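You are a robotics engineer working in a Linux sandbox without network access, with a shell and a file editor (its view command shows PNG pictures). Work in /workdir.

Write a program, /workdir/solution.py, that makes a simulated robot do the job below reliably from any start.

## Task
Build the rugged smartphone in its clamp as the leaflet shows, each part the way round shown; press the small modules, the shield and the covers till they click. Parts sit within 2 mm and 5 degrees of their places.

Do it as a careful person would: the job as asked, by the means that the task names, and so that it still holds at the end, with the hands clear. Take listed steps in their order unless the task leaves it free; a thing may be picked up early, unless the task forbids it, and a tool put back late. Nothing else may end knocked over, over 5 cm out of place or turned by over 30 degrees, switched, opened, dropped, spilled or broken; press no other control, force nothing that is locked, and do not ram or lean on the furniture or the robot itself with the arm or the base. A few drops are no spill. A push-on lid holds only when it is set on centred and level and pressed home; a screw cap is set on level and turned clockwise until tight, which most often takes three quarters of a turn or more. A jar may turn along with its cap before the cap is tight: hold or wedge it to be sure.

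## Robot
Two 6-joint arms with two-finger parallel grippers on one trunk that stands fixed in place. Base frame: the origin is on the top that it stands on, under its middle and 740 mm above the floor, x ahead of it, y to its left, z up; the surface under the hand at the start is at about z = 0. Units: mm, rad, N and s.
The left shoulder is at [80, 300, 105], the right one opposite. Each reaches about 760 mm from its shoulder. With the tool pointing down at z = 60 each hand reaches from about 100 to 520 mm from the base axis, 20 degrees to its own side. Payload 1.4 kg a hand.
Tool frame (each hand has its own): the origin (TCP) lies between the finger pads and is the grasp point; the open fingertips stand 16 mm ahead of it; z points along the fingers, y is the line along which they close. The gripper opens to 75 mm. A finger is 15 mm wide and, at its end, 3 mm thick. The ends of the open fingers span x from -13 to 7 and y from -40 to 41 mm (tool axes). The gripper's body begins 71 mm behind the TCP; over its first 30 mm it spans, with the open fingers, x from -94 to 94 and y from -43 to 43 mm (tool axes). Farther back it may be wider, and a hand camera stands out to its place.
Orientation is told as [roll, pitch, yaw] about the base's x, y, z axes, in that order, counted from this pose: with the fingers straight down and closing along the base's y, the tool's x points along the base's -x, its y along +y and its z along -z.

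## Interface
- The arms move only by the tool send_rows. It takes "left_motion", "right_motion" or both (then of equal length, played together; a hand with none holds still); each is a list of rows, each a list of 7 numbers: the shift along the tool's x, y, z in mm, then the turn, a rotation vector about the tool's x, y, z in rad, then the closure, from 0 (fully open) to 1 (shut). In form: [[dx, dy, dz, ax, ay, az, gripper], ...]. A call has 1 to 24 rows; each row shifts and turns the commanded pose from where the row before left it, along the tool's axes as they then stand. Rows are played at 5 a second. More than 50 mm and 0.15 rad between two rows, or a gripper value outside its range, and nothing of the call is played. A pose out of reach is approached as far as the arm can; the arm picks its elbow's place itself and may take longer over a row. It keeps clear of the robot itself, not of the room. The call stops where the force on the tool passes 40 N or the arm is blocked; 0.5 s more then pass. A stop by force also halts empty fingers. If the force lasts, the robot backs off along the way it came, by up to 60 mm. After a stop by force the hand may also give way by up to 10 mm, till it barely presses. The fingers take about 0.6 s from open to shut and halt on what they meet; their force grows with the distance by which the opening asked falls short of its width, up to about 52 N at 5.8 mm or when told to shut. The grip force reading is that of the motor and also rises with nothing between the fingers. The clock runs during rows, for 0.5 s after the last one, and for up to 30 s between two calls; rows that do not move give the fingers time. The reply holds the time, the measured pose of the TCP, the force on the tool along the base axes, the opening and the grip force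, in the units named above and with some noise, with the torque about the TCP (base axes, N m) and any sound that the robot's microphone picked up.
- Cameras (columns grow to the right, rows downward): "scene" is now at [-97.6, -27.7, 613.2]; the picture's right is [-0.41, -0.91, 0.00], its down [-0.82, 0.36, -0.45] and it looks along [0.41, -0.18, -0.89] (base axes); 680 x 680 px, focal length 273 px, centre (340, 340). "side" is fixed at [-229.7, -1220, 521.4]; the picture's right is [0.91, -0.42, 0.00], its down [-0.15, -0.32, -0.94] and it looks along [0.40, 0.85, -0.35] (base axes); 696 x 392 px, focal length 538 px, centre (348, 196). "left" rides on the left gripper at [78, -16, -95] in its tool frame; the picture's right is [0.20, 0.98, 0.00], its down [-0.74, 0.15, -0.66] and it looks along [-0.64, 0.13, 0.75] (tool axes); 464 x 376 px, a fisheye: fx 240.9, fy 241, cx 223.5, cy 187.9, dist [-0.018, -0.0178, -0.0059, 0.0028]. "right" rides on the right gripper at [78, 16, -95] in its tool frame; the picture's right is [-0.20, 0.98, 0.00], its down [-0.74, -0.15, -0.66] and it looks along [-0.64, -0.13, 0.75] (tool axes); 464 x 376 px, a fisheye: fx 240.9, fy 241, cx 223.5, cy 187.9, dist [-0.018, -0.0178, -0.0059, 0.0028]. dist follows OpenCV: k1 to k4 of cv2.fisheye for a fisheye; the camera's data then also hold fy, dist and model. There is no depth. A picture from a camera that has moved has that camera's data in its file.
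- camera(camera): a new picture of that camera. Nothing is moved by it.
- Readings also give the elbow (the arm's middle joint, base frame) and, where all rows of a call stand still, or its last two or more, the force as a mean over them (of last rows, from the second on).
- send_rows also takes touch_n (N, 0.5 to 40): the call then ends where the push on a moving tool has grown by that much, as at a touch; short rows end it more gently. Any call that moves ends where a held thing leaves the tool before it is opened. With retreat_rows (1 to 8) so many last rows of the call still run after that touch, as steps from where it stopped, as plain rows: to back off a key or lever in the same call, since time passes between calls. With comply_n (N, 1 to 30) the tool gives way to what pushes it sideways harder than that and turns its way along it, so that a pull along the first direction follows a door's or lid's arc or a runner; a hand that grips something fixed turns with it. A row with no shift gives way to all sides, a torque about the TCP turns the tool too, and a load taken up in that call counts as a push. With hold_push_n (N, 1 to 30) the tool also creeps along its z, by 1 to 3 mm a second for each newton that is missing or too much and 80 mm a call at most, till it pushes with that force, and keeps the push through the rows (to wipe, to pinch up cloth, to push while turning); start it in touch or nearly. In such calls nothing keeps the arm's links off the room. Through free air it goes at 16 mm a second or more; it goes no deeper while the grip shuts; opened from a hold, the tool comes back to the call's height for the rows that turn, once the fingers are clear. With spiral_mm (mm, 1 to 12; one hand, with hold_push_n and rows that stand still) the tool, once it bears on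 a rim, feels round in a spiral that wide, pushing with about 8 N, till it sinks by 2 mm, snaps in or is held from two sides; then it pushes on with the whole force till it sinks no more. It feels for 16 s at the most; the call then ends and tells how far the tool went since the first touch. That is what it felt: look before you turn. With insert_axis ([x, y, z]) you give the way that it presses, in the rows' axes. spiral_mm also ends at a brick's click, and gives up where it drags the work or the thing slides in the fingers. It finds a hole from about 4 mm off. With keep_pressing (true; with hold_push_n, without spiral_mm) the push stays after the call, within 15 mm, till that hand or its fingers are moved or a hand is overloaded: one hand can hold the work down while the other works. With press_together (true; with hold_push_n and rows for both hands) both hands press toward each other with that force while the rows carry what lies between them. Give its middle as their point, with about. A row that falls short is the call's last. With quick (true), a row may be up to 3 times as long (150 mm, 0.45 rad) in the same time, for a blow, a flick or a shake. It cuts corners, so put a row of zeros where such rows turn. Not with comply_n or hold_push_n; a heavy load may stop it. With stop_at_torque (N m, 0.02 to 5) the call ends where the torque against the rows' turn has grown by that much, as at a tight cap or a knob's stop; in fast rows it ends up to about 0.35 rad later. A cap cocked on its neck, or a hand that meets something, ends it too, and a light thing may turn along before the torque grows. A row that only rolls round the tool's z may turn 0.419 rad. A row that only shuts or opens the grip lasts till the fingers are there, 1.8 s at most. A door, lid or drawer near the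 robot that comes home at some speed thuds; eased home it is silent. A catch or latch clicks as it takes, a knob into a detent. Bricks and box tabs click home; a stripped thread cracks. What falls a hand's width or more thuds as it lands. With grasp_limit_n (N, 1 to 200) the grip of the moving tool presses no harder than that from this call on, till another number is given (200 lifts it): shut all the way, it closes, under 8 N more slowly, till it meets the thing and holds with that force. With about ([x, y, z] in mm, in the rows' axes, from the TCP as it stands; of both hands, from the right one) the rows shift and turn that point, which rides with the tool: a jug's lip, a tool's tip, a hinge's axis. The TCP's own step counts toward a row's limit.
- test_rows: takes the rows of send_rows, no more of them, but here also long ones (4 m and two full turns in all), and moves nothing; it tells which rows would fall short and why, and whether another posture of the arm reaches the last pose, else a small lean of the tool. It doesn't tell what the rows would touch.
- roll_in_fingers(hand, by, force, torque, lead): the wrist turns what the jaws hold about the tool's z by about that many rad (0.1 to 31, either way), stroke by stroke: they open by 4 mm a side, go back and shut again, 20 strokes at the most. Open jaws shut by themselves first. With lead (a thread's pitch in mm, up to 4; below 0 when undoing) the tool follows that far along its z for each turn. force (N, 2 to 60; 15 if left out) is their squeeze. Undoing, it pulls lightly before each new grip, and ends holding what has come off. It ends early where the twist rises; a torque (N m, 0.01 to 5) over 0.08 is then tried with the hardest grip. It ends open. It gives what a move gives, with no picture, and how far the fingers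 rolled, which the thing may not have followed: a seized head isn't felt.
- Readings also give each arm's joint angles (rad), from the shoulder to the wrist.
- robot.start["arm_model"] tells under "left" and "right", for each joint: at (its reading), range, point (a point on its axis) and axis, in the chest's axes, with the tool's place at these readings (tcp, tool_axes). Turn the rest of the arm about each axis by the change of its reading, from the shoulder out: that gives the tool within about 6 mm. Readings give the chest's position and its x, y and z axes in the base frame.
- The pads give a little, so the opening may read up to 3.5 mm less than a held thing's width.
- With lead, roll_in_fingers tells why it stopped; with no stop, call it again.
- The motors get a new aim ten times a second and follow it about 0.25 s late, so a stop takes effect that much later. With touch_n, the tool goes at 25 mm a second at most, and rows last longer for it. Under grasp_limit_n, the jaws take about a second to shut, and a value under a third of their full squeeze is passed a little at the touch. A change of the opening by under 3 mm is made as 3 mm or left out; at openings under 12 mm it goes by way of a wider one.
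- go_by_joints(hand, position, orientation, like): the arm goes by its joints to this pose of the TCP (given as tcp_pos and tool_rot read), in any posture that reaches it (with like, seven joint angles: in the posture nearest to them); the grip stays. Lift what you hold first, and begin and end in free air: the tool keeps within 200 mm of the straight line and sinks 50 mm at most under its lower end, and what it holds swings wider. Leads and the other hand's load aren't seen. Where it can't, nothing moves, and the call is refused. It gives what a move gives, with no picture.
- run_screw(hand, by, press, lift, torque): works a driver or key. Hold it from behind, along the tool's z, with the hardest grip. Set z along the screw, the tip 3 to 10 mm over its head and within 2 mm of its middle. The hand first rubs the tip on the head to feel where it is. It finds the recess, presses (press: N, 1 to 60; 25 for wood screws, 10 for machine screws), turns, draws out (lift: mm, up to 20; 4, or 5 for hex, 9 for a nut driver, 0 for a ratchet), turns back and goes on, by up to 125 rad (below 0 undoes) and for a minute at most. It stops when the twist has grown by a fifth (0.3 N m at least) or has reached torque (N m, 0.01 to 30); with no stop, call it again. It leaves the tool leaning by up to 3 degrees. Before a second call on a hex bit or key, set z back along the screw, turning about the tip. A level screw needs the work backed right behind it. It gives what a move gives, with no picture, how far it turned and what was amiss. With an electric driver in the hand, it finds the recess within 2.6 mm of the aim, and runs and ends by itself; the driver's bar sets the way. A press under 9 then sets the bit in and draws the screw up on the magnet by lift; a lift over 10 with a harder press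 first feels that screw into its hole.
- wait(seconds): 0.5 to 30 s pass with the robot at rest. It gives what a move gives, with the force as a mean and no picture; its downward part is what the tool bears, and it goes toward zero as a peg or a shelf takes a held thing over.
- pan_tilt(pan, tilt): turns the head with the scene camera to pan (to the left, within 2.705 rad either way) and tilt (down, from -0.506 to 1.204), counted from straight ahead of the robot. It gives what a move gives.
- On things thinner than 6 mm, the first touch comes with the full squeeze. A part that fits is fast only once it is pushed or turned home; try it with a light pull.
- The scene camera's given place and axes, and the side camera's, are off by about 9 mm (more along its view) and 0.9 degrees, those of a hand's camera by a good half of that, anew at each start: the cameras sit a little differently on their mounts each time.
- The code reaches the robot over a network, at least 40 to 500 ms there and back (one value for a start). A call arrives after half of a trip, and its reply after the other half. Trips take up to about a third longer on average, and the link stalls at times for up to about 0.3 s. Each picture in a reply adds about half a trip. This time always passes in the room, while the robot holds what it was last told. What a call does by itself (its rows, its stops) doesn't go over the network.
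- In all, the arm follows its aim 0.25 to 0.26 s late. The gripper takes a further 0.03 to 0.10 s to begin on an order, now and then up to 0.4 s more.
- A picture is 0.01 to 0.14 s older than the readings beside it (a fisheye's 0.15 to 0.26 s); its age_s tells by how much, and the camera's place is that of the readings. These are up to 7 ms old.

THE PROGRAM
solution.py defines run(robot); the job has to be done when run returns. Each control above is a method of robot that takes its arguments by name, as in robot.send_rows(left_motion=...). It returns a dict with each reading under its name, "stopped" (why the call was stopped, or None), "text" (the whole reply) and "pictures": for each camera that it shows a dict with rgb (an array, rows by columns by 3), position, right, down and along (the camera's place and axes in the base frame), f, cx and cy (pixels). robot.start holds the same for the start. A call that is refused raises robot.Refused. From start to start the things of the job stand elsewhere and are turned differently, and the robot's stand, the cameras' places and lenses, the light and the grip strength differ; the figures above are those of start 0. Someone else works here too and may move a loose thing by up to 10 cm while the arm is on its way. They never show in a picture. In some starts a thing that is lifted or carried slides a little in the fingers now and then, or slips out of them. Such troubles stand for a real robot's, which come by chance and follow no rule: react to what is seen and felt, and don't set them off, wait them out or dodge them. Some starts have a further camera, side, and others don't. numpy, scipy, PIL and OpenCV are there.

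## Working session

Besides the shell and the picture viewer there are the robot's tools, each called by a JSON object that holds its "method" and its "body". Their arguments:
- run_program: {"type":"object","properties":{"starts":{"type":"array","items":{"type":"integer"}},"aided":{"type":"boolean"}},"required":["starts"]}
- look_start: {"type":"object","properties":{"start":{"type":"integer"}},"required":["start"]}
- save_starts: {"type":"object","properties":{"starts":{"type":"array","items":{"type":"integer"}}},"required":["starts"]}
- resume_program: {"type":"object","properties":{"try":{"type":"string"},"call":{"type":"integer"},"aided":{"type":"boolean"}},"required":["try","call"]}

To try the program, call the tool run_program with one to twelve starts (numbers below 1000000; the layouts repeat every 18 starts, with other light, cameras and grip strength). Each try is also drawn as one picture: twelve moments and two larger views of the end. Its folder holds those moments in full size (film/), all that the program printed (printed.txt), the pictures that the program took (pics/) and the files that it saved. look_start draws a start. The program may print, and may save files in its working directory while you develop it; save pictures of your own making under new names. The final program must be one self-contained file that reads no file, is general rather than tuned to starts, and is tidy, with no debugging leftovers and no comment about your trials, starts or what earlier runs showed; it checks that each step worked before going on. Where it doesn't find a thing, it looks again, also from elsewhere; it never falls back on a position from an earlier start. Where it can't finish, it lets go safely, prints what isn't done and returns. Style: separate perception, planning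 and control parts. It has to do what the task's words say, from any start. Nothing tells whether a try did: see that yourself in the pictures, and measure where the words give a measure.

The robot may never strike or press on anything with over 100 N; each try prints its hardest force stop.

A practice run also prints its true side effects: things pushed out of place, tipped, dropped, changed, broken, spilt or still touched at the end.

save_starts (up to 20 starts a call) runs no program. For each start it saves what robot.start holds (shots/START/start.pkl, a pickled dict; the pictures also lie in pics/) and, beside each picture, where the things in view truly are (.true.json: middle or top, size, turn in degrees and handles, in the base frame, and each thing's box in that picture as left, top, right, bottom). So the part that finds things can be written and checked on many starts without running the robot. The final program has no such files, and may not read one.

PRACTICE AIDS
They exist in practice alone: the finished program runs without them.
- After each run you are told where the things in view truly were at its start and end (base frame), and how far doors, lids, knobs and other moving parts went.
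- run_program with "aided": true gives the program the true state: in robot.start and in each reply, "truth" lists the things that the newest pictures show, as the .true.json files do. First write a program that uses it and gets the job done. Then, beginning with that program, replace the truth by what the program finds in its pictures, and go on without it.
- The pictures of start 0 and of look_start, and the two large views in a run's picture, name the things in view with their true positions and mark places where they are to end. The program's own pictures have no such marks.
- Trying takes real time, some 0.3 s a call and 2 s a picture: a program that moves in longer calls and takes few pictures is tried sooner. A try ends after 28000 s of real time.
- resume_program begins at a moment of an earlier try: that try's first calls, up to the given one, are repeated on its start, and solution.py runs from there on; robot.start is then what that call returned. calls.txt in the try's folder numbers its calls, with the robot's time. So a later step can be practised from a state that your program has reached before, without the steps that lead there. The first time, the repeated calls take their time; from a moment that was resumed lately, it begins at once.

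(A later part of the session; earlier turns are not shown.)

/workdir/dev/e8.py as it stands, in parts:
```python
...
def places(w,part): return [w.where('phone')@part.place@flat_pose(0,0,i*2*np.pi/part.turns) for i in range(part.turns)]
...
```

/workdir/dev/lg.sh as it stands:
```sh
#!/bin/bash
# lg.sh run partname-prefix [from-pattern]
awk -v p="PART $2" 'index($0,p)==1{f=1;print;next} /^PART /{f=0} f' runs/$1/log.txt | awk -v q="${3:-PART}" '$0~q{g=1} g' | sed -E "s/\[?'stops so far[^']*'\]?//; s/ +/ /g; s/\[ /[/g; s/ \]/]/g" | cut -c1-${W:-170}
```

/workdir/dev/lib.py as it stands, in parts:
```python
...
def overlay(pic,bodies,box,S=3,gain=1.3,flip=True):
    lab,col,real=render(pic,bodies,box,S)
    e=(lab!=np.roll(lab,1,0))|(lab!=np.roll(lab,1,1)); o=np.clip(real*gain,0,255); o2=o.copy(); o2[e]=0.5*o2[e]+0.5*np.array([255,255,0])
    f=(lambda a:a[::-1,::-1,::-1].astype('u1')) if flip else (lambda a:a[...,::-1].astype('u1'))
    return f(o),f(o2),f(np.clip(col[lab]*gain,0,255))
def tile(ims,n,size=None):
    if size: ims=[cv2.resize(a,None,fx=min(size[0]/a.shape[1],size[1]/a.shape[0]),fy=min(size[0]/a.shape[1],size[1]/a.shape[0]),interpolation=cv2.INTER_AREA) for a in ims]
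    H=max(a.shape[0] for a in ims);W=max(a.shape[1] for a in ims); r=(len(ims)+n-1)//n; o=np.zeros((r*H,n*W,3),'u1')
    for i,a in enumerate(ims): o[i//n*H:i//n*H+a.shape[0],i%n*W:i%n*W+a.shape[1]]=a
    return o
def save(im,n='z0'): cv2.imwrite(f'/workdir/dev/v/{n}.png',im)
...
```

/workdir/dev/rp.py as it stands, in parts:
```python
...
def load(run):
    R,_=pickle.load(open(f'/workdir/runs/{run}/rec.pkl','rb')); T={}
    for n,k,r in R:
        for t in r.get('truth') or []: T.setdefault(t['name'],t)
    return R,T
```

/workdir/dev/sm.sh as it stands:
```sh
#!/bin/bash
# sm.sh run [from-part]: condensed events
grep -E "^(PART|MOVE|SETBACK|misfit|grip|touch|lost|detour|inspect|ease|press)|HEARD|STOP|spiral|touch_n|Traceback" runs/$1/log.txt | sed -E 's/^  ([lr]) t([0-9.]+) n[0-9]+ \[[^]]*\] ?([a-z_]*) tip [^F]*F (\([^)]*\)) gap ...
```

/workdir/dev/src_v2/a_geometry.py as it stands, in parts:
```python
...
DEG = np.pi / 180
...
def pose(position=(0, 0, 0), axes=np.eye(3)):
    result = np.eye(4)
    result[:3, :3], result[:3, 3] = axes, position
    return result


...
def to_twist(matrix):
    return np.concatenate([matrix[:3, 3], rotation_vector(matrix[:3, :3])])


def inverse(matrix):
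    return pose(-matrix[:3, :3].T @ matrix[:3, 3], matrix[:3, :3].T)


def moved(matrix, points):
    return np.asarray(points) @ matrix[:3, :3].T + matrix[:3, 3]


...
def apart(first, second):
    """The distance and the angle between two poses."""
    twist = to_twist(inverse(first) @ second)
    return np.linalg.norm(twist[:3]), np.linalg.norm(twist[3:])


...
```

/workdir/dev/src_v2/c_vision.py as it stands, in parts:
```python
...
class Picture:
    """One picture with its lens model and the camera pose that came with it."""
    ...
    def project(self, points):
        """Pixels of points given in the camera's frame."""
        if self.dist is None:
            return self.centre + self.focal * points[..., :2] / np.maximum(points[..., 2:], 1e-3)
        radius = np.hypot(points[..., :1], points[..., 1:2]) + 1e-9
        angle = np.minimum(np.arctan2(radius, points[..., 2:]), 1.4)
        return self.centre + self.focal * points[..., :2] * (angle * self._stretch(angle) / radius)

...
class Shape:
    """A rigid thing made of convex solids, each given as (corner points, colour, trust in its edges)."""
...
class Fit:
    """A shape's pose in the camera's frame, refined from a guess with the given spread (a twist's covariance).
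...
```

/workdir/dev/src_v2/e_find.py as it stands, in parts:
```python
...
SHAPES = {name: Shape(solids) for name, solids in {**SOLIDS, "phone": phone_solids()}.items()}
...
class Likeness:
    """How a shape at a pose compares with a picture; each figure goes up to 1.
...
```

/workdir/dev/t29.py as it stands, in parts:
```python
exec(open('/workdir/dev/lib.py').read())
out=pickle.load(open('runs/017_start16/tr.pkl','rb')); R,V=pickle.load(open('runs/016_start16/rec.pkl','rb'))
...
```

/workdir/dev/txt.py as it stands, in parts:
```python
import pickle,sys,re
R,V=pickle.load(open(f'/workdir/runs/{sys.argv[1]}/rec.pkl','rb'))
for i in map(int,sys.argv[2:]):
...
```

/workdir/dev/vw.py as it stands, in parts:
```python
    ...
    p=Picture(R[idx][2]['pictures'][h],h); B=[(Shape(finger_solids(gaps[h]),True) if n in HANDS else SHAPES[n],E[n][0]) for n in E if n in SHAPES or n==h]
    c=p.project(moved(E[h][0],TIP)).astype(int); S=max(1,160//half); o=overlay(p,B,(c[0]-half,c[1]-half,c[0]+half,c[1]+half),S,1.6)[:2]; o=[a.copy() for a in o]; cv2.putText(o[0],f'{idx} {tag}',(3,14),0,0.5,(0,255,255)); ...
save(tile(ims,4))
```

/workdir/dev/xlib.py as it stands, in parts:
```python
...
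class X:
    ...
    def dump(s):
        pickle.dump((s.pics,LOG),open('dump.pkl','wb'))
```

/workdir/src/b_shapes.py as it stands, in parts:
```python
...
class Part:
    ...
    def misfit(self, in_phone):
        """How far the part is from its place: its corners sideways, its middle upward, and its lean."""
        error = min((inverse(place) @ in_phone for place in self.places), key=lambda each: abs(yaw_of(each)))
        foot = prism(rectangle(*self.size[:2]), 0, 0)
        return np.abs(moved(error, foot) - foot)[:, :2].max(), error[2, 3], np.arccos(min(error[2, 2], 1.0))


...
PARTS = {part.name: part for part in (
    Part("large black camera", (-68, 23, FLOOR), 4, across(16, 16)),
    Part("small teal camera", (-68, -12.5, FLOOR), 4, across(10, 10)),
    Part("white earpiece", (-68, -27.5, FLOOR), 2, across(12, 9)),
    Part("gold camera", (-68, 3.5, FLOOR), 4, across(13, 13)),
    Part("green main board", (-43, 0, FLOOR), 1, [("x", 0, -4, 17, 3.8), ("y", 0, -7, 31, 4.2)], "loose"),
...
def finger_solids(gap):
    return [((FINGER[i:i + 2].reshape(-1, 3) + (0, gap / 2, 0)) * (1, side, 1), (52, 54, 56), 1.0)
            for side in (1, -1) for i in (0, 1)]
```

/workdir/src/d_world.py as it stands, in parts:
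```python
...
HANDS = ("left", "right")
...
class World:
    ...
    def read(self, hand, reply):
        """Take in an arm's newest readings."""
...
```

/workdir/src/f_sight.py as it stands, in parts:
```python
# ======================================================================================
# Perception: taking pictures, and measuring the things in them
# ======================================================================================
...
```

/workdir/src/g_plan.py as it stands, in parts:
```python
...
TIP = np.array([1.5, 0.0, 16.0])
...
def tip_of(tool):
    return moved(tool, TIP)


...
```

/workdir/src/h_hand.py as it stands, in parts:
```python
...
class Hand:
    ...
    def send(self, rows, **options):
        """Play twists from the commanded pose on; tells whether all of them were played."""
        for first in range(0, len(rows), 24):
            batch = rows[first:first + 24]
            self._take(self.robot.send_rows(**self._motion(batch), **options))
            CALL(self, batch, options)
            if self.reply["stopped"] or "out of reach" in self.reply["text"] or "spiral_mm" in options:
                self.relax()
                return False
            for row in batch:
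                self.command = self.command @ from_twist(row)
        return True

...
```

```bash
cd /workdir && dev/lg.sh 018_start39 green "^grip" | grep -v "  fit" | head -14; grep -n "held thing left" runs/018*/log.txt | cut -c1-150; cat > /tmp/a.py <<'E'
import pickle,sys
R,V=pickle.load(open('/workdir/runs/018_start39/rec.pkl','rb'))
for i,(n,k,r) in enumerate(R):
    if r.get('stopped') and 'held thing' in r['stopped']: print(i,r['stopped'],r.get('heard'))
E
python /tmp/a.py; for r in 018_start45 018_start47; do W=75 dev/sm.sh $r | grep -vE "^(insp|detour|MOVE|touch|grip)" | sed -E 's/\([^)]*\)//; s/STOP it sank.*/SANK/; s/ +/ /g; s/TRUE \[[^]]*\]/T/;s/spiral_mm/sp/' | awk '/^PART orange/{exit} /^PART/{printf "\n%s: ",$3; next} {printf "%s |",$0}'; done
```

```text
grip green main board [0.09 -0.11 0.14] -1.10
 l t457.2 n2 [1.89 -1.05 -20.99] tip [513.29 324.16 23.03] F (2.10 0.10 0.60) gap 0.00 STOP the held thing left the tool; the commanded pose is now the 
 l t459.3 n1 [1.18 -0.49 -15.16] tip [512.65 323.47 35.67] F (-5.80 -0.90 -1.80) gap 0.00 
SETBACK the green main board slipped out of the fingers
 l t461.5 n7 [22.7 16. -72.59] tip [501.21 301.96 110.3] F (1.30 0.00 0.80) gap 0.00 
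look left None #244
 fit left sup 0.53 n 227 sur 87.7 REJECTED
 fit copper shield sup 0.82 n 115 sur 0.7 
 fit red headphone jack sup 0.72 n 69 sur 0.6 
found green main board 0.51 [506.03 323.16] False TRUE [514.0, 317.0] yaw 97.0 tilt 0 z [0.0, 7.0]
direct 0.18
 l t465.3 n1 [0. 0. 0.] tip [500.34 301.8 110.87] F (-0.40 0.00 -0.20) gap 42.30 
MOVE green main board (left y 0) 0.00 place
 l t467.1 n5 [-20.76 -17.65 71.58] tip [513.99 322.4 38.82] F (0.20 0.10 0.40) gap 42.30 
runs/018_start39/log.txt:773:  l t457.2 n2 [1.89 -1.05 -20.99] tip [513.29 324.16 23.03] F (2.10 0.10 0.60) gap 0.00 STOP the held thing left the tool
240 stopped in row 2 (left hand): the held thing left the tool; the commanded pose is now the measured one None

black: lost yellow card reader T yaw -4 tilt 0 z [0, 7] | r 186.6 sp SANK |mf 0.39 0.04 0.03 T yaw -180 tilt 0 z [18, 27] |
teal:  r 229.8 sp SANK |mf 0.15 0.06 0.09 T yaw 0 tilt 0 z [18, 27] |
earpiece:  r 294.5 sp  |mf 0.98 -0.07 0.87 T yaw -90 tilt 1 z [19, 26] | r 298.5 HEARD snap |mf 0.31 -0.10 0.08 T yaw -90 tilt 0 z [18, 25] |
camera:  r 352.8 sp  |mf 0.77 2.11 0.69 T yaw -91 tilt 9 z [19, 29] | r 392.7 sp  |mf 0.67 1.42 1.10 T yaw -91 tilt 7 z [19, 29] |mf 3.15 5.24 2.42 T yaw -91 tilt 11 z [18, 29] | r 464.4 sp  |mf 1.63 3.31 0.80 T yaw -90 tilt 5 z [19, 29] | r 494 sp SANK |mf 0.33 -0.06 0.30 T yaw -90 tilt 0 z [18, 27] |
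main:  r 540.1 sp  |mf 0.41 0.03 0.66 T yaw -90 tilt 0 z [18, 25] |mf 0.25 -0.16 0.52 T yaw -90 tilt 0 z [18, 25] |
shield:  r 601.4 sp  |mf 0.43 -0.08 1.02 T yaw -90 tilt 0 z [22, 28] | r 605 HEARD snap |mf 0.57 -0.01 0.27 T yaw -90 tilt 0 z [21, 27] |
headphone:  r 660.3 sp SANK |mf 0.09 0.05 0.11 T yaw 91 tilt 0 z [18, 25] |
charging:  r 703.5 sp SANK |mf 0.44 0.07 0.27 T yaw -90 tilt 0 z [18, 25] |
:  r 771.4 sp SANK |mf 0.24 -0.06 0.08 T yaw 90 tilt 0 z [18, 26] |
buzzer:  r 840.5 sp SANK |mf 0.12 0.76 1.72 T yaw 90 tilt 1 z [19, 26] | r 868.2 sp SANK |mf 0.11 -0.01 0.19 T yaw 90 tilt 0 z [18, 25] |
card:  r 905.6 sp SANK |mf 0.19 -0.05 0.06 T yaw -90 tilt 0 z [18, 25] |
battery:  r 965.2 sp  |mf 0.56 -1.05 0.22 T yaw -90 tilt 0 z [18, 27] |mf 0.24 -0.58 0.13 T yaw -90 tilt 0 z [18, 27] |
camera:  r 1024.7 sp  |mf 1.21 2.28 2.29 T yaw -90 tilt 1 z [22, 37] | r 1057.8 sp  |mf 1.72 2.43 1.49 T yaw -91 tilt 2 z [21, 38] | r 1089.9 sp  |mf 1.23 3.32 2.59 T yaw -90 tilt 1 z [21, 37] | r 1118.6 sp  |mf 1.75 2.60 1.47 T yaw -89 tilt 1 z [21, 37] | r 1148.8 sp  |mf 1.92 3.07 1.84 T yaw -90 tilt 0 z [22, 36] | r 1214.7 sp  |mf 0.10 0.90 2.13 T yaw -90 tilt 2 z [21, 38] | r 1252.8 sp  |mf 0.64 1.26 2.01 T yaw -90 tilt 2 z [21, 38] |mf 1.92 1.32 0.80 T yaw -88 tilt 0 z [22, 36] | r 1297.8 sp SANK |mf 0.49 -0.03 0.51 T yaw -90 tilt 0 z [21, 35] |
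speaker:  r 1356.2 sp  |mf 1.76 4.54 1.01 T yaw -90 tilt 2 z [20, 37] | r 1421.8 sp  |mf 1.04 1.65 1.16 T yaw -89 tilt 1 z [21, 37] | r 1427.4 HEARD snap |mf 0.61 0.57 2.26 T yaw -89 tilt 0 z [21, 35] |
black:  l 203.4 sp  |mf 0.75 1.44 0.50 T yaw -90 tilt 0 z [19, 28] | l 207.8 HEARD snap |mf 0.69 0.03 0.12 T yaw -90 tilt 0 z [18, 27] |
teal:  l 283.6 sp SANK |mf 0.10 -0.02 0.10 T yaw 90 tilt 0 z [18, 27] |
earpiece: SETBACK no good grip | l 337.2 sp SANK |mf 0.22 -0.06 0.07 T yaw -90 tilt 0 z [18, 25] |
camera:  l 375.6 sp SANK |mf 0.27 -0.01 0.36 T yaw -90 tilt 0 z [18, 27] |
main:  l 440.9 sp  |mf 0.67 -0.41 1.22 T yaw -90 tilt 0 z [18, 25] |mf 0.39 -0.04 0.70 T yaw -90 tilt 0 z [18, 25] |
shield:  l 484 sp SANK |mf 0.36 0.05 0.02 T yaw -90 tilt 0 z [21, 27] |
headphone: SETBACK no good grip | r 548.6 sp SANK |mf 0.33 -0.10 0.15 T yaw -90 tilt 0 z [18, 25] |
charging:  r 624.6 sp SANK |mf 0.22 -0.06 0.02 T yaw -90 tilt 0 z [18, 25] |
:  r 670.5 sp SANK |mf 0.31 0.03 0.26 T yaw 91 tilt 0 z [18, 26] |
buzzer: SETBACK the silver buzzer is not where it was | r 783.2 sp SANK |mf 0.16 -0.02 0.26 T yaw 91 tilt 0 z [18, 25] |
card:  l 846.4 sp  |mf 0.36 0.88 0.32 T yaw 179 tilt 0 z [19, 26] | l 850.1 HEARD snap |mf 0.29 -0.04 0.22 T yaw 179 tilt 0 z [18, 25] |
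battery:  l 914.8 sp  |mf 0.65 -0.59 0.18 T yaw -90 tilt 0 z [18, 27] |mf 0.31 -0.33 0.52 T yaw -90 tilt 0 z [18, 27] |
camera:  l 966.3 sp  |mf 2.37 3.26 2.49 T yaw -91 tilt 1 z [22, 37] | l 997.4 sp  |mf 2.01 2.19 2.52 T yaw -91 tilt 2 z [21, 38] | l 1025.4 sp  |mf 2.90 3.69 1.83 T yaw -91 tilt 0 z [22, 36] | l 1045.5 sp SANK |mf 3.08 3.16 2.37 T yaw -90 tilt 0 z [21, 35] |
speaker: SETBACK no good grip | r 1183.8 sp  |mf 0.78 2.41 2.04 T yaw -91 tilt 2 z [21, 37] | r 1217.2 sp  |mf 1.01 2.32 1.00 T yaw -91 tilt 1 z [22, 37] | r 1242 sp  |mf 0.60 2.13 1.16 T yaw -90 tilt 0 z [22, 36] | r 1271.5 sp  |mf 2.87 0.75 1.92 T yaw -90 tilt 2 z [20, 36] | r 1307.7 sp  |mf 1.89 2.32 0.99 T yaw -90 tilt 2 z [20, 37] | l 1374.3 sp  |mf 0.78 2.79 1.08 T yaw -89 tilt 6 z [20, 40] | l 1411.4 sp  |mf 1.89 1.16 1.52 T yaw -91 tilt 2 z [21, 37] | l 1443 sp  |mf 1.49 0.96 2.65 T yaw -91 tilt 1 z [21, 37] | l 1470.5 sp  |mf 1.00 0.87 1.12 T yaw -90 tilt 0 z [22, 36] | l 1508.5 sp  |mf 1.15 0.74 1.45 T yaw -90 tilt 1 z [22, 36] | l 1515.5 HEARD snap |mf 0.62 -0.09 0.59 T yaw -89 tilt 0 z [21, 35] |
```

```bash
cd /workdir && for r in 018_start45 018_start47; do W=100 dev/sm.sh $r "black camera cover" | grep -vE "^(insp|detour|touch)" | sed -E 's/STOP it sank.*/SANK/; s/ +/ /g;s/spiral_mm/sp/' | awk '/^PART orange/{exit} {printf "%s%s",$0,(/ sp /?" ":"\n")}'; done
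```

```text
PART black camera cover
MOVE black camera cover (right x 1) 0.00 place
grip [-0.3 -0.06 -0.66] -0.80
 r 1024.7 sp (4.70 3.00 11.50) mf 1.21 2.28 2.29 TRUE [375, -46] yaw -90 tilt 1 z [22, 37]
 r 1057.8 sp (1.30 1.00 10.50) mf 1.72 2.43 1.49 TRUE [375, -46] yaw -91 tilt 2 z [21, 38]
 r 1089.9 sp (-5.50 -4.10 8.50) mf 1.23 3.32 2.59 TRUE [377, -44] yaw -90 tilt 1 z [21, 37]
 r 1118.6 sp (-0.60 -1.30 10.50) mf 1.75 2.60 1.47 TRUE [377, -45] yaw -89 tilt 1 z [21, 37]
 r 1148.8 sp (-1.10 -0.40 10.10) mf 1.92 3.07 1.84 TRUE [375, -46] yaw -90 tilt 0 z [22, 36]
MOVE black camera cover (right y 2) 0.00 place
grip [-0.05 -0.16 0.56] -2.00
 r 1214.7 sp (-3.80 -5.60 7.40) mf 0.10 0.90 2.13 TRUE [375, -46] yaw -90 tilt 2 z [21, 38]
 r 1252.8 sp (-1.70 -2.00 10.70) mf 0.64 1.26 2.01 TRUE [375, -46] yaw -90 tilt 2 z [21, 38]
mf 1.92 1.32 0.80 TRUE [375, -46] yaw -88 tilt 0 z [22, 36]
MOVE black camera cover (right y 2) 0.00 place
grip [-1.18 -0.03 -0.88] -1.60
 r 1297.8 sp (0.50 0.20 -0.20) SANK mf 0.49 -0.03 0.51 TRUE [375, -46] yaw -90 tilt 0 z [21, 35]
PART grey speaker cover
MOVE grey speaker cover (right x 1) 0.00 place
grip [-0.25 -0.83 -0.15] -0.80
 r 1356.2 sp (-2.20 1.10 10.70) mf 1.76 4.54 1.01 TRUE [378, -157] yaw -90 tilt 2 z [20, 37]
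MOVE grey speaker cover (right y 2) 0.00 place
grip [0.25 -0.28 0.99] -2.20
 r 1421.8 sp (-0.50 -0.60 9.30) mf 1.04 1.65 1.16 TRUE [375, -157] yaw -89 tilt 1 z [21, 37]
 r 1427.4 (2.50 2.60 27.80) HEARD snap
mf 0.61 0.57 2.26 TRUE [375, -157] yaw -89 tilt 0 z [21, 35]
PART black camera cover
MOVE black camera cover (left x 1) 0.00 place
grip [0.09 -0.41 -0.05] -1.00
 l 966.3 sp (1.30 2.50 10.90) mf 2.37 3.26 2.49 TRUE [375, 104] yaw -91 tilt 1 z [22, 37]
 l 997.4 sp (3.60 -3.20 10.50) mf 2.01 2.19 2.52 TRUE [377, 103] yaw -91 tilt 2 z [21, 38]
 l 1025.4 sp (0.20 1.90 10.80) mf 2.90 3.69 1.83 TRUE [375, 104] yaw -91 tilt 0 z [22, 36]
 l 1045.5 sp (0.60 -0.90 0.10) SANK mf 3.08 3.16 2.37 TRUE [375, 104] yaw -90 tilt 0 z [21, 35]
PART grey speaker cover
MOVE grey speaker cover (right y 2) 0.00 place
grip [0.42 -0.12 -1.18] -2.00
grip [0.47 -0.03 -2.51] -2.00
SETBACK no good grip
MOVE grey speaker cover (right y 0) 0.00 spot
grip [0.38 0.03 0.16] -2.00
MOVE grey speaker cover (right x 1) 0.00 place
grip [0.07 0.06 -0.55] -1.00
 r 1183.8 sp (0.30 -0.40 10.20) mf 0.78 2.41 2.04 TRUE [375, -7] yaw -91 tilt 2 z [21, 37]
 r 1217.2 sp (3.60 0.90 11.20) mf 1.01 2.32 1.00 TRUE [375, -7] yaw -91 tilt 1 z [22, 37]
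 r 1242 sp (-3.30 -1.90 10.80) mf 0.60 2.13 1.16 TRUE [375, -7] yaw -90 tilt 0 z [22, 36]
 r 1271.5 sp (-2.10 -2.50 9.80) mf 2.87 0.75 1.92 TRUE [378, -5] yaw -90 tilt 2 z [20, 36]
 r 1307.7 sp (-7.20 -7.20 8.30) mf 1.89 2.32 0.99 TRUE [378, -6] yaw -90 tilt 2 z [20, 37]
MOVE grey speaker cover (left y 0) -0.12 place
grip [0.26 -0.27 -0.58] -2.00
 l 1374.3 sp (-1.80 3.50 8.60) mf 0.78 2.79 1.08 TRUE [375, -4] yaw -89 tilt 6 z [20, 40]
 l 1411.4 sp (0.60 0.90 8.40) mf 1.89 1.16 1.52 TRUE [375, -7] yaw -91 tilt 2 z [21, 37]
 l 1443 sp (-4.00 2.30 9.30) mf 1.49 0.96 2.65 TRUE [375, -7] yaw -91 tilt 1 z [21, 37]
 l 1470.5 sp (-3.40 2.60 11.20) mf 1.00 0.87 1.12 TRUE [375, -7] yaw -90 tilt 0 z [22, 36]
 l 1508.5 sp (-2.90 1.80 9.10) mf 1.15 0.74 1.45 TRUE [375, -7] yaw -90 tilt 1 z [22, 36]
 l 1515.5 (-0.20 3.50 25.90) HEARD snap
mf 0.62 -0.09 0.59 TRUE [375, -7] yaw -89 tilt 0 z [21, 35]
```

```bash
cd /workdir && W=150 dev/lg.sh 018_start47 "black camera cover" | grep -vE "fit (left|right|[a-z]+ (camera |earp|main|shie|head|char|buzz|card|batt))|fit (loud|large|small|gold|grey|orange)" | head -75
```

```text
PART black camera cover
direct 0.00
 l t922.7 n1 [0. 0. 0.] tip [375.13 29.05 41.78] F (-0.70 -0.30 0.80) gap 35.50 
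MOVE black camera cover (left x 1) 0.00 place
 l t926.0 n12 [230.63 -95.92 17.12] tip [114.49 19.75 46.43] F (-0.50 -1.10 -0.10) gap 35.50 
look left black camera cover #598
inspect black camera cover ((0.51 0.78 1.00 0.98) (0.24 0.64 0.99 0.98)) (1.91 0.00)
 l t927.6 n2 [-2. 0.13 26.35] tip [113.43 18.76 19.36] F (-0.30 0.20 1.50) gap 35.50 
look left black camera cover #600
 l t929.7 n1 [-0.55 0.64 9.29] tip [112.98 20.04 9.98] F (0.60 -0.30 2.10) gap 35.50 
look left black camera cover #602
 l t932.9 n1 [0. 0. 0.] tip [112.88 19.51 9.85] F (-0.80 3.50 0.10) gap 21.00 
look left black camera cover #604
 taken [0. 0. 0. 0. 0. 0.] [0. 0. 0. 0. 0. 0.]
grip black camera cover [0.09 -0.41 -0.05] -1.00
 l t936.0 n2 [2.01 -1.02 -20.76] tip [112.05 20.91 25.95] F (-0.40 -0.10 -1.70) gap 21.00 
look left black camera cover #606
 fit wider sup 0.74 n 602 sur 0.2 
 fit wider sup 0.74 n 602 sur 0.0 
 fit wider sup 0.74 n 602 sur 0.1 
 taken [0. 0. 0. 0. 0. 0.] [0. 0. 0. 0. 0. 0.]
 l t939.9 n13 [-185.4 178.15 -32.46] tip [376.93 98.63 51.7] F (-0.90 -0.10 -0.60) gap 21.00 
look left black camera cover #608
 fit phone sup 0.66 n 632 sur 5.7 
 fit wider sup 0.72 n 602 sur 0.4 
 fit wider sup 0.72 n 602 sur 0.4 
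 fit wider sup 0.72 n 603 sur 0.0 
room 4.47 85.58
 l t941.8 n1 [0.01 -0.15 10.66] tip [376.17 99.89 42.28] F (-5.20 2.90 -1.90) gap 21.00 
 l t942.6 n1 [-1.07 -0.24 0.47] tip [377.14 99.93 40.35] F (-2.40 0.30 -0.50) gap 21.00 
look left black camera cover #611
 fit phone sup 0.67 n 584 sur 0.8 
 fit wider sup 0.73 n 601 sur 0.5 
 fit wider sup 0.73 n 601 sur 0.3 
 fit wider sup 0.73 n 601 sur 0.1 
 l t944.6 n1 [-0.24 -0.32 4.67] tip [379.21 98.76 36.6] F (4.80 -2.90 1.30) gap 21.00 
 l t945.4 n1 [1.41 0.51 0.71] tip [377.28 100.12 32.59] F (1.90 0.00 0.10) gap 21.00 
 l t946.2 n1 [-0.13 -0.34 -2.] tip [377.08 100.19 32.69] F (-1.90 1.80 -1.70) gap 21.00 
 l t947.1 n1 [-0.22 -0.35 -1.82] tip [377.73 99.4 35.5] F (5.60 -3.30 1.30) gap 21.00 
look left black camera cover #616
 fit phone sup 0.66 n 572 sur 5.3 
 fit wider sup 0.73 n 599 sur 8.2 
 fit wider sup 0.73 n 600 sur 6.4 
 fit wider sup 0.73 n 599 sur 0.7 
 l t966.3 n2 [0. 0. 0.] spiral_mm tip [377.96 98.63 29.89] F (1.30 2.50 10.90) gap 21.00 
look left black camera cover #619
 fit phone sup 0.62 n 544 sur 12.0 
 fit wider sup 0.68 n 606 sur 49.8 
 fit wider sup 0.68 n 606 sur 36.4 
 fit wider sup 0.68 n 606 sur 5.5 
 taken [1.5 1.5 1.5 0.12 0.12 0.12] [0.04 -0.27 0.32 -0. -0. 0.]
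 l t969.0 n1 [0.48 1.76 -11.44] tip [376.67 100.26 37.38] F (-1.00 0.60 -1.10) gap 21.00 
look left black camera cover #621
 fit phone sup 0.65 n 576 sur 1.5 
 fit wider sup 0.71 n 608 sur 12.9 
 fit wider sup 0.71 n 608 sur 10.7 
 fit wider sup 0.71 n 608 sur 1.2 
 taken [1.5 1.5 1.5 0.12 0.12 0.12] [-0.03 0.09 -0.12 0. 0. 0.]
room 3.14 83.45
 l t970.9 n1 [-1.37 -0.57 -3.04] tip [380.94 100.46 43.08] F (1.90 -1.10 -0.10) gap 21.00 
 l t971.7 n1 [1.95 -0.79 2.03] tip [378.8 100.19 40.85] F (2.30 -0.20 1.00) gap 21.00 
look left black camera cover #624
 fit phone sup 0.63 n 609 sur 4.1 
 fit wider sup 0.71 n 606 sur 7.7 
 fit wider sup 0.72 n 606 sur 5.3 
 fit wider sup 0.72 n 606 sur 1.1 
 l t973.6 n1 [0.12 -0.43 6.52] tip [377.73 99.04 37.71] F (-1.30 1.10 0.40) gap 21.00 
 l t974.5 n1 [-0.52 0.53 2.66] tip [378.41 98.48 36.06] F (-2.70 1.20 -1.10) gap 21.00 
 l t975.3 n1 [-0.04 0.75 1.05] tip [377.69 99.07 33.62] F (0.90 -0.40 1.40) gap 21.00 
 l t976.1 n1 [-0.54 0.39 -0.45] tip [377.97 98.78 33.78] F (-1.70 0.40 0.00) gap 21.00 
 l t976.9 n1 [-0.28 0.58 -0.37] tip [378.44 99.18 33.81] F (0.80 -0.60 -0.40) gap 21.00 
look left black camera cover #630
 fit phone sup 0.63 n 550 sur 2.5 
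 fit wider sup 0.73 n 607 sur 0.3 
 fit wider sup 0.73 n 607 sur 0.3 
```

```bash
cd /workdir && cat > dev/vb.py <<'E'
# vb.py run half S idx ... : larger crops with the model drawn over (overlay only)
exec(open('/workdir/dev/lib.py').read())
R,V=pickle.load(open(f'/workdir/runs/{sys.argv[1]}/rec.pkl','rb')); half=int(sys.argv[2]); S=int(sys.argv[3]); want=[int(a) for a in sys.argv[4:]]; ims=[]
for idx,h,tag,gaps,E,Wd in V:
    if idx not in want: continue
    p=Picture(R[idx][2]['pictures'][h],h); B=[(Shape(finger_solids(gaps[h]),True) if n in HANDS else SHAPES[n],E[n][0]) for n in E if n in SHAPES or n==h]
    c=p.project(moved(E[h][0],TIP)).astype(int); o=overlay(p,B,(c[0]-half,c[1]-half*2//3,c[0]+half,c[1]+half*2//3),S,1.8)[:2]; o=[a.copy() for a in o]; cv2.putText(o[0],f'{idx} {tag}',(3,14),0,0.5,(0,255,255)); ims+=o
save(tile(ims,2))
E
grep -E "^look|^misfit" runs/018_start47/log.txt | grep -B1 "misfit black camera cover" | cut -c1-60; OMP_NUM_THREADS=1 python dev/vb.py 018_start47 130 3 619 649
```

```text
look left black camera cover #619
misfit black camera cover 2.37 3.26 2.49 TRUE [375.0, 104.0]
--
look left black camera cover #635
misfit black camera cover 2.01 2.19 2.52 TRUE [377.0, 103.0]
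--
look left black camera cover #647
misfit black camera cover 2.90 3.69 1.83 TRUE [375.0, 104.0]
--
look left black camera cover #664
misfit black camera cover 3.08 3.16 2.37 TRUE [375.0, 104.0]
```

```bash
cd /workdir && OMP_NUM_THREADS=1 python dev/vb.py 018_start47 130 3 619 664
```

```text
(no output)
```

View /workdir/dev/v/z0.png

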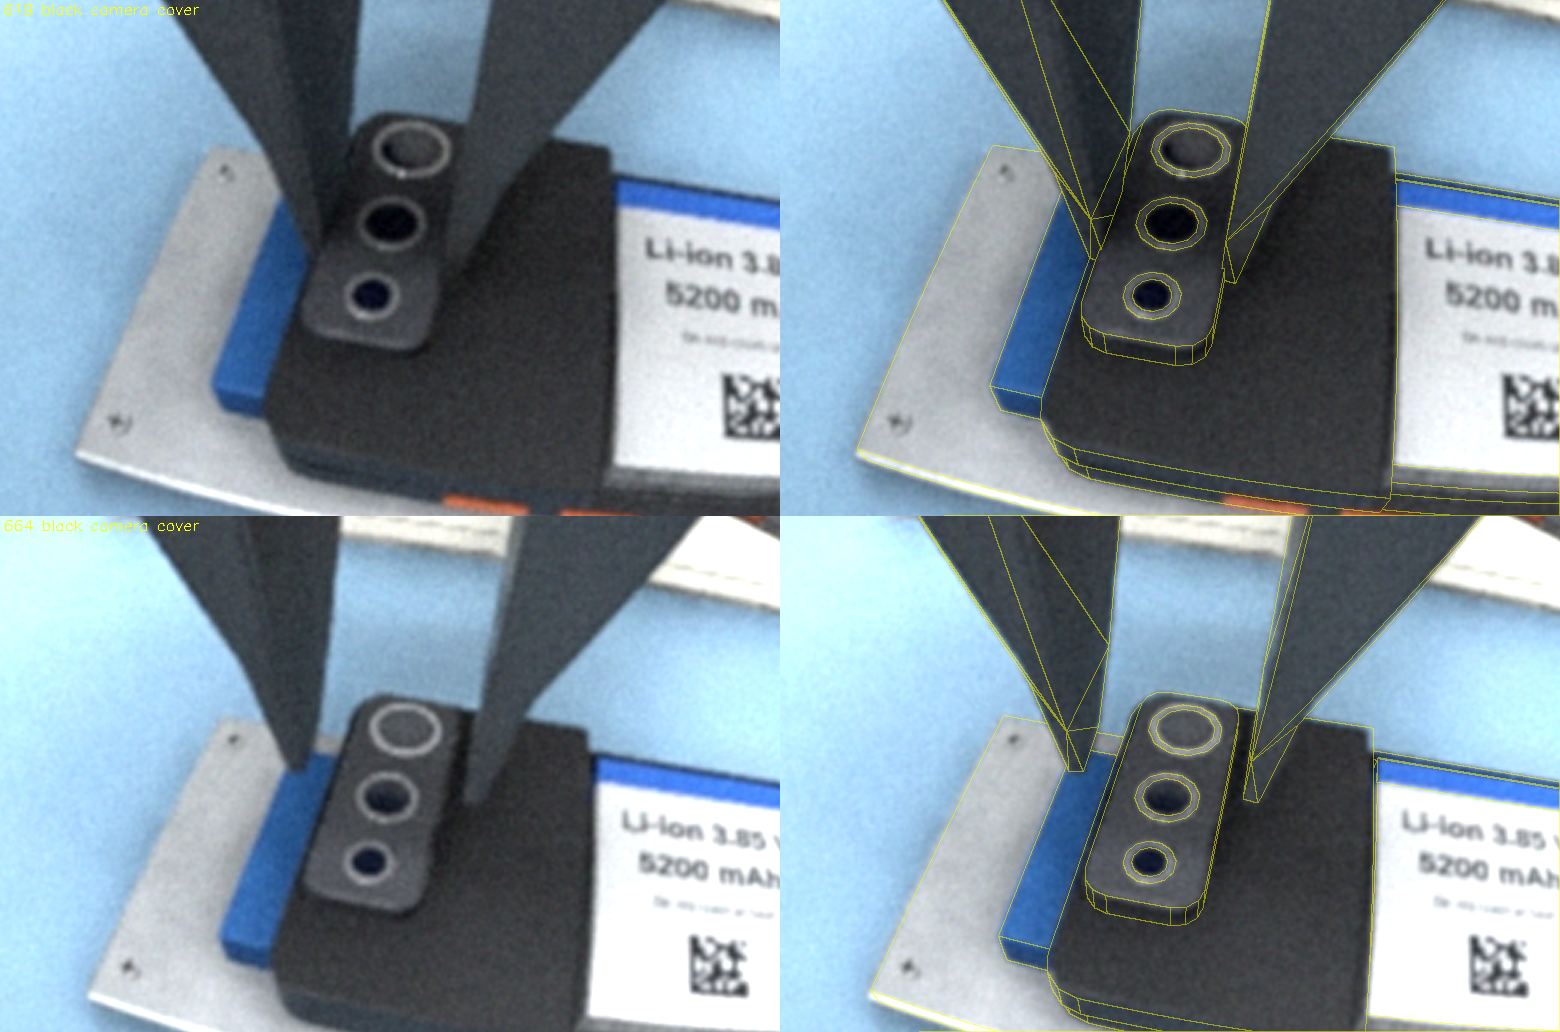

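```bash
cd /workdir && ls dev/*.py | tr '\n' ' '; cat > dev/bias.py <<'E'
# free fits of parts whose true pose is known (flat on the table, or seated), against the filter's belief
exec(open('/workdir/dev/lib.py').read())
import collections
out=[]
for run in sys.argv[1:]:
    R,V=pickle.load(open(f'/workdir/runs/{run}/rec.pkl','rb')); T={}; last={}; vi={v[0]:v for v in V}
    for i,(n,k,r) in enumerate(R):
        for t in r.get('truth') or []: T[t['name']]=t
        if i not in vi: continue
        idx,h,tag,gaps,E,Wd=vi[i]; p=None; now={t['name'] for t in r.get('truth') or []}
        for name in E:
            if name not in PARTS or name not in now: continue
            t=T[name]; part=PARTS[name]; cam=E[name][0]@inverse(Wd[name])
            if t['tilt']>0: continue
            if t['foot_top_z'][0]==0 and abs(Wd[name][2,3])<0.2 and gaps[h]>0 and np.linalg.norm(tip_of(Wd[h])-Wd[name][:3,3])>18: kind='table'; G=E[name][0]
            elif t['foot_top_z'][0]==part.places[0][2,3] and part.misfit(inverse(Wd['phone'])@Wd[name])[0]<4 and tag!=name or (tag==name and t['foot_top_z'][0]==part.places[0][2,3] and tip_of(Wd[h])[2]>38 and t['foot_top_z'][1]<=round(part.places[0][2,3]+part.size[2]+.3)): kind='seat'; G=min((E['phone'][0]@pl for pl in part.places),key=lambda g:apart(g,E[name][0])[1])
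            else: continue
            if np.linalg.norm(G[:3,3])>210 or (name in last and apart(last[name],G)[0]<12): continue
            p=p or Picture(r['pictures'][h],h)
            others=[(Shape(finger_solids(gaps[h]),True) if n in HANDS else SHAPES[n],E[n][0]) for n in E if n!=name and (n in SHAPES or n==h)]
            if Likeness(p,SHAPES[name],G,others).shown<0.8: continue
            last[name]=G
            f=Fit(p,SHAPES[name],G,[3,3,3,.1,.1,.1],others,(3,2,1.5,1.5),700)
            if f.support>0.55: out.append((run,idx,name,kind,G,f.pose,f.support,f.information,p if part.radius>17 else None,others if part.radius>17 else None))
pickle.dump([o[:8]+((o[8],[(None,b) for a,b in o[9]]) if 0 else (None,None)) for o in out],open('/tmp/bias.pkl','wb'))
for name in PARTS:
    s=name.ljust(22)
    for kind in('table','seat'):
        a=[o for o in out if o[2]==name and o[3]==kind]
        if not a: s+=' '*58; continue
        sc=np.array([100*(np.linalg.norm(o[5][:3,3])/np.linalg.norm(o[4][:3,3])-1) for o in a]); tw=np.array([to_twist(inverse(o[4])@o[5]) for o in a])
        s+=' %s n%2d dist%+5.1f%%±%.1f tilt %+4.1f±%.1f %+4.1f±%.1f '%(kind,len(a),np.median(sc),sc.std(),np.median(tw[:,3])/DEG,tw[:,3].std()/DEG,np.median(tw[:,4])/DEG,tw[:,4].std()/DEG)
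    print(s)
E
time OMP_NUM_THREADS=1 python dev/bias.py 018_start39 018_start45 018_start47 015_start0
```

```text
dev/b_shapes_v2.py dev/b_shapes_v3.py dev/ba.py dev/cam0.py dev/e1.py dev/e10.py dev/e2.py dev/e3.py dev/e4.py dev/e5.py dev/e6.py dev/e7.py dev/e8.py dev/e9.py dev/ed.py dev/fake.py dev/fe.py dev/gather.py dev/hooks.py dev/jx.py dev/jx2.py dev/jx3.py dev/kin.py dev/lib.py dev/rb.py dev/refine.py dev/rp.py dev/sfit.py dev/shapes.py dev/sheet.py dev/t.py dev/t10.py dev/t11.py dev/t12.py dev/t13.py dev/t14.py dev/t15.py dev/t16.py dev/t17.py dev/t18.py dev/t19.py dev/t2.py dev/t20.py dev/t21.py dev/t22.py dev/t23.py dev/t24.py dev/t25.py dev/t26.py dev/t27.py dev/t28.py dev/t29.py dev/t3.py dev/t4.py dev/t5.py dev/t6.py dev/t7.py dev/t8.py dev/t9.py dev/truth0.py dev/txt.py dev/vb.py dev/vw.py dev/x1.py dev/xlib.py large black camera     table n 6 dist -0.2%±1.3 tilt +0.7±1.7 -0.2±0.4  seat n108 dist -0.4%±1.7 tilt -0.1±1.4 -0.8±2.4 
small teal camera      table n 6 dist -0.0%±0.5 tilt +0.1±0.7 +0.2±0.8  seat n117 dist -0.1%±0.7 tilt -0.1±1.9 -0.6±2.0 
white earpiece         table n19 dist -0.0%±0.5 tilt -0.4±1.3 +0.4±0.5  seat n112 dist -0.0%±0.5 tilt -0.0±1.0 -0.0±0.8 
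gold camera            table n29 dist -0.5%±0.9 tilt -0.4±1.2 -0.2±1.2  seat n78 dist +0.2%±0.5 tilt -1.0±2.3 -0.2±1.7 
green main board       table n19 dist +0.4%±0.3 tilt +0.2±0.3 -0.1±0.4  seat n 4 dist +0.3%±0.4 tilt +1.2±0.7 -1.0±2.1 
copper shield          table n29 dist +0.2%±0.6 tilt +0.4±0.8 +0.5±1.8  seat n60 dist -0.1%±0.8 tilt -0.1±1.0 -0.4±1.2 
red headphone jack     table n25 dist +0.3%±0.7 tilt +0.0±0.6 -0.1±0.6  seat n84 dist +0.1%±0.8 tilt +1.2±2.5 +0.1±1.6 
blue charging module   table n28 dist +1.1%±0.6 tilt +0.0±0.8 -0.7±0.9  seat n60 dist +0.1%±0.7 tilt +0.0±1.0 -0.7±1.8 
loudspeaker            table n36 dist +1.1%±0.5 tilt -0.2±0.9 -0.1±0.7  seat n26 dist +0.3%±0.5 tilt +0.2±1.1 -0.0±0.6 
silver buzzer          table n24 dist +0.0%±1.1 tilt -0.8±1.3 -0.3±2.2  seat n44 dist +0.1%±0.6 tilt -0.8±1.9 +0.4±1.2 
yellow card reader     table n32 dist +0.3%±0.5 tilt -0.4±0.6 -0.1±0.7  seat n24 dist -0.1%±0.5 tilt +0.2±0.8 -0.2±0.7 
silver battery         table n27 dist +0.3%±0.5 tilt +0.3±0.5 +0.2±0.3  seat n54 dist +0.2%±0.6 tilt -0.1±1.0 -0.2±0.7 
black camera cover     table n17 dist -0.0%±0.3 tilt -0.2±0.3 -0.0±0.5  seat n26 dist +0.6%±0.5 tilt -0.0±0.4 -0.3±0.4 
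grey speaker cover     table n40 dist -0.5%±0.6 tilt -0.3±0.8 -0.1±0.5  seat n 4 dist -0.2%±0.1 tilt -0.4±0.7 +0.5±1.0 
orange battery door    table n11 dist +0.1%±0.4 tilt -0.4±0.2 -0.0±0.4                                                           
real	1m40.596s
user	1m36.855s
sys	0m2.533s
```

```bash
cd /workdir && cat > /tmp/a.py <<'E'
exec(open('/workdir/dev/lib.py').read())
run=sys.argv[1]; name=sys.argv[2]; lo,hi=map(int,sys.argv[3:5])
R,V=pickle.load(open(f'/workdir/runs/{run}/rec.pkl','rb')); part=PARTS[name]
def tw(a,b): t=to_twist(inverse(a)@b); return '%s%s'%(t[:3].round(1),(t[3:]/DEG).round(1))
for idx,h,tag,gaps,E,Wd in V:
    if not lo<=idx<=hi: continue
    p=Picture(R[idx][2]['pictures'][h],h); o=''
    oth=lambda name:[(Shape(finger_solids(gaps[h]),True) if n in HANDS else SHAPES[n],E[n][0]) for n in E if n!=name and (n in SHAPES or n==h)]
    P=E['phone'][0]; G=P@part.places[0]
    f=Fit(p,SHAPES['phone'],P,[3,3,3,.1,.1,.1],oth('phone'),(3,2,1.5,1.5),900); c=Fit(p,SHAPES[name],E[name][0],[3,3,3,.1,.1,.1],oth(name),(3,2,1.5,1.5),700)
    print(idx,'phonefit',tw(G,f.pose@part.places[0]),'| belief',tw(G,E[name][0]),'| fit',tw(G,c.pose),'| phone',Wd['phone'][:3,3].round(1))
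E
OMP_NUM_THREADS=1 python /tmp/a.py 018_start47 "black camera cover" 608 690 | sed -E 's/ +/ /g; s/\[ /[/g'
```

```text
608 phonefit [0.2 -0. 0.2][0.4 0.2 0. ] | belief [-0. 0. 21.7][0.3 -0.1 -0.1] | fit [-0. 0. 21.7][0.5 -0.3 -0.2] | phone [373.9 31.7 0. ]
611 phonefit [0.1 -0.2 0.3][0.3 0.2 0. ] | belief [-0.3 -0.4 9.7][-0.3 0.1 -0.1] | fit [-0.3 -0.6 9.9][-0. 0.3 -0.1] | phone [373.9 31.7 0. ]
616 phonefit [0. -0.2 0.3][0.5 0.2 0.1] | belief [0.1 -0. 4.6][-0.1 0. -0. ] | fit [0.3 -0.8 5.6][-0.6 -0.4 0.1] | phone [373.9 31.7 0. ]
619 phonefit [-0. 0. -0.1][0.4 0. -0.1] | belief [0.6 -2.1 3.3][-2.2 -1.2 -0.5] | fit [0.6 -2.3 3.5][-2.2 -1.1 -0.5] | phone [373.9 31.7 0. ]
621 phonefit [0. -0.1 0.1][0.6 0.1 0. ] | belief [-0.5 -2.3 8.1][-1.9 -0.3 -0.6] | fit [-0.5 -2.2 8. ][-1.8 -0.3 -0.6] | phone [373.9 31.7 0. ]
624 phonefit [0.2 -0. 0.2][0.3 0.1 0. ] | belief [-0.3 -0.2 11.6][0. -0.3 -0.1] | fit [-0.5 0.9 10.4][0.6 -0.3 -0.2] | phone [373.9 31.7 0. ]
630 phonefit [-0. -0.1 0. ][0.4 0. 0. ] | belief [0.7 -0.3 4.3][-0.2 0.1 -0.1] | fit [0.6 -0.3 4.2][-0.2 0.1 -0.2] | phone [373.9 31.7 0. ]
635 phonefit [-0.1 0.1 -0.2][0.4 -0.2 -0.2] | belief [1.3 1.6 2.2][-0.2 -2.5 -0.9] | fit [1.2 1.7 1.9][-0.2 -2.1 -0.9] | phone [373.9 31.7 0. ]
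637 phonefit [-0.1 -0. -0. ][0.4 -0.1 -0.1] | belief [0.3 0.7 8.1][-0.3 -2.3 -0.9] | fit [0.2 1.1 7.6][-0.2 -2.3 -1.2] | phone [373.8 31.7 0. ]
641 phonefit [-0.1 0. -0.4][0.2 -0.2 -0.1] | belief [1.2 1. 12.3][0.1 -0.3 0.1] | fit [1. 1.2 11.8][0.3 -0. -0.1] | phone [373.8 31.7 0. ]
643 phonefit [-0.1 0.1 -0.1][0.5 -0.1 -0.1] | belief [-0. -1.6 6. ][-0.6 -0.1 -0.2] | fit [-0. -1.6 6.1][-0.6 -0.1 -0.2] | phone [373.8 31.7 0. ]
647 phonefit [-0.2 0.1 -0. ][0.4 -0.1 -0.2] | belief [0.5 -2.6 3.7][-1.7 -0.6 -0.7] | fit [0.5 -2.7 3.9][-1.7 -0.6 -0.6] | phone [373.8 31.7 0. ]
649 phonefit [-0. 0.1 -0.2][0.3 -0.1 -0.1] | belief [-0.5 -2.4 7.9][-1.7 -0.6 -0.7] | fit [-0.5 -2.2 7.7][-1.6 -0.6 -0.7] | phone [373.8 31.7 0. ]
652 phonefit [0.1 0. 0.2][0.4 0.1 -0.1] | belief [0.3 0.5 10.7][0.8 0.4 -0.1] | fit [0.3 0.6 10.6][0.8 0.3 -0.1] | phone [373.8 31.7 0. ]
656 phonefit [-0.1 -0. -0.2][0.2 -0.2 -0.1] | belief [-0.3 -1. 4. ][-0.4 -0.1 0. ] | fit [-0.1 -1.6 4.6][-0.7 -0.4 -0.1] | phone [373.8 31.7 0. ]
664 phonefit [-0.3 0.1 -0.3][0.3 -0.2 -0.1] | belief [0.4 -2.8 3.2][-2.1 -1.2 0.5] | fit [0.4 -3. 3.4][-2.1 -1.2 0.4] | phone [373.8 31.7 0. ]
668 phonefit [0. 0. 0.][0. 0. 0.] | belief [0.4 -2.8 3.2][-2.1 -1.2 0.5] | fit [0.4 -2.8 3.2][-2.1 -1.2 0.5] | phone [373.9 31.9 0. ]
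670 phonefit [0. 0. 0.][0. 0. 0.] | belief [0.4 -2.8 3.2][-2.1 -1.2 0.5] | fit [0.4 -2.8 3.2][-2.1 -1.2 0.5] | phone [373.8 31.9 0. ]
676 phonefit [0. 0. 0.][0. 0. 0.] | belief [0.4 -2.8 3.2][-2.1 -1.2 0.5] | fit [0.4 -2.8 3.2][-2.1 -1.2 0.5] | phone [373.9 31.9 0. ]
686 phonefit [0. 0. 0.][0. 0. 0.] | belief [0.4 -2.8 3.2][-2.1 -1.2 0.5] | fit [0.4 -2.8 3.2][-2.1 -1.2 0.5] | phone [373.8 31.9 0. ]
688 phonefit [0. 0. 0.][0. 0. 0.] | belief [0.4 -2.8 3.2][-2.1 -1.2 0.5] | fit [0.4 -2.8 3.2][-2.1 -1.2 0.5] | phone [373.8 31.9 0. ]
```

```bash
cd /workdir && grep -h -B3 -E "fit phone +sup 0.[67].*REJ" runs/018_start39/log.txt runs/018_start45/log.txt | sed -E 's/ +/ /g' | cut -c1-140; for r in 018_start39 018_start45; do grep "fit phone" runs/$r/log.txt | awk '$4>0.5{print $8}' | sort -n | awk '{a[NR]=$1} END{print NR,a[int(NR*.5)],a[int(NR*.75)],a[int(NR*.9)],a[int(NR*.97)]}'; done; W=130 dev/lg.sh 018_start47 white | grep -vE "fit (left|right|phone|large|small|gold|green|copper|red|blue|loud|silver|yellow|black|grey|orange)" | head -24
```

```text
 fit red headphone jack sup 0.76 n 149 sur 0.8 
 r t988.5 n1 [0.3 0.79 7.] tip [342.54 6.59 24.85] F (5.40 5.40 0.50) gap 18.90 
look right silver buzzer #547
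 fit phone sup 0.63 n 847 sur 40.5 REJECTED
--
 fit large black camera sup 0.72 n 110 sur 0.5 
 r t294.5 n2 [0. 0. 0.] spiral_mm tip [346.05 -34.24 19.88] F (-0.80 -3.30 9.20) gap 11.20 
look right white earpiece #177
 fit phone sup 0.61 n 967 sur 58.0 REJECTED
--
 fit large black camera sup 0.63 n 116 sur 0.0 
 r t352.8 n2 [0. 0. 0.] spiral_mm tip [376.33 -34.24 19.94] F (1.30 -1.30 11.30) gap 12.00 
look right gold camera #216
 fit phone sup 0.67 n 1037 sur 68.2 REJECTED
135 4.6 7.3 11.4 20.9
165 4.2 7.9 13.4 22.7
PART white earpiece
direct 0.53
 l t288.9 n1 [0. 0. 0.] tip [366.72 106.24 39.96] F (0.00 0.60 -1.10) gap 23.80 
MOVE white earpiece (left x 3) -0.12 place
 l t292.0 n12 [25.84 -37.06 3.38] tip [323.72 113.19 39.94] F (0.90 -0.40 0.10) gap 23.80 
look left white earpiece #145
inspect white earpiece ((0.62 0.77 0.93 1.00)) (0.44 0.01)
 fit white earpiece sup 0.78 n 115 sur 0.5 
 l t293.6 n1 [0. 0. 0.] tip [323.52 113.33 39.58] F (0.40 -0.40 0.20) gap 17.80 
 l t294.7 n2 [1.48 0.74 26.98] tip [322.72 113.74 13.68] F (0.20 -1.00 1.90) gap 17.80 
look left white earpiece #148
 fit white earpiece sup 0.77 n 127 sur 0.8 
 l t296.0 n1 [1.67 -0.25 9.87] tip [322.39 114.7 8.48] F (-0.40 0.80 5.20) gap 17.80 
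 l t296.9 n1 [0.24 -0.51 3.77] tip [322.31 114.52 8.44] F (0.50 -0.60 6.60) gap 17.80 
 l t298.7 n2 [-0.57 -0.26 -25.17] tip [320.82 115.89 30.96] F (1.30 -2.30 -1.40) gap 17.80 
SETBACK no good grip on the white earpiece
direct 0.96
 l t299.7 n1 [0.62 -0.08 -10.61] tip [320.04 116.4 41.02] F (-1.20 -0.70 -3.50) gap 17.80 
 l t300.6 n1 [0. 0. 0.] tip [320.04 116.64 41.04] F (1.10 -0.20 -0.20) gap 20.80 
MOVE white earpiece (left y 2) 0.00 place
 l t304.4 n16 [-1.07 3.01 7.66] tip [322.1 114.64 39.48] F (0.20 0.30 1.00) gap 20.80 
look left white earpiece #156
inspect white earpiece ((0.66 0.79 1.00 1.00)) (0.16 0.02)
 fit white earpiece sup 0.79 n 111 sur 0.0 
```

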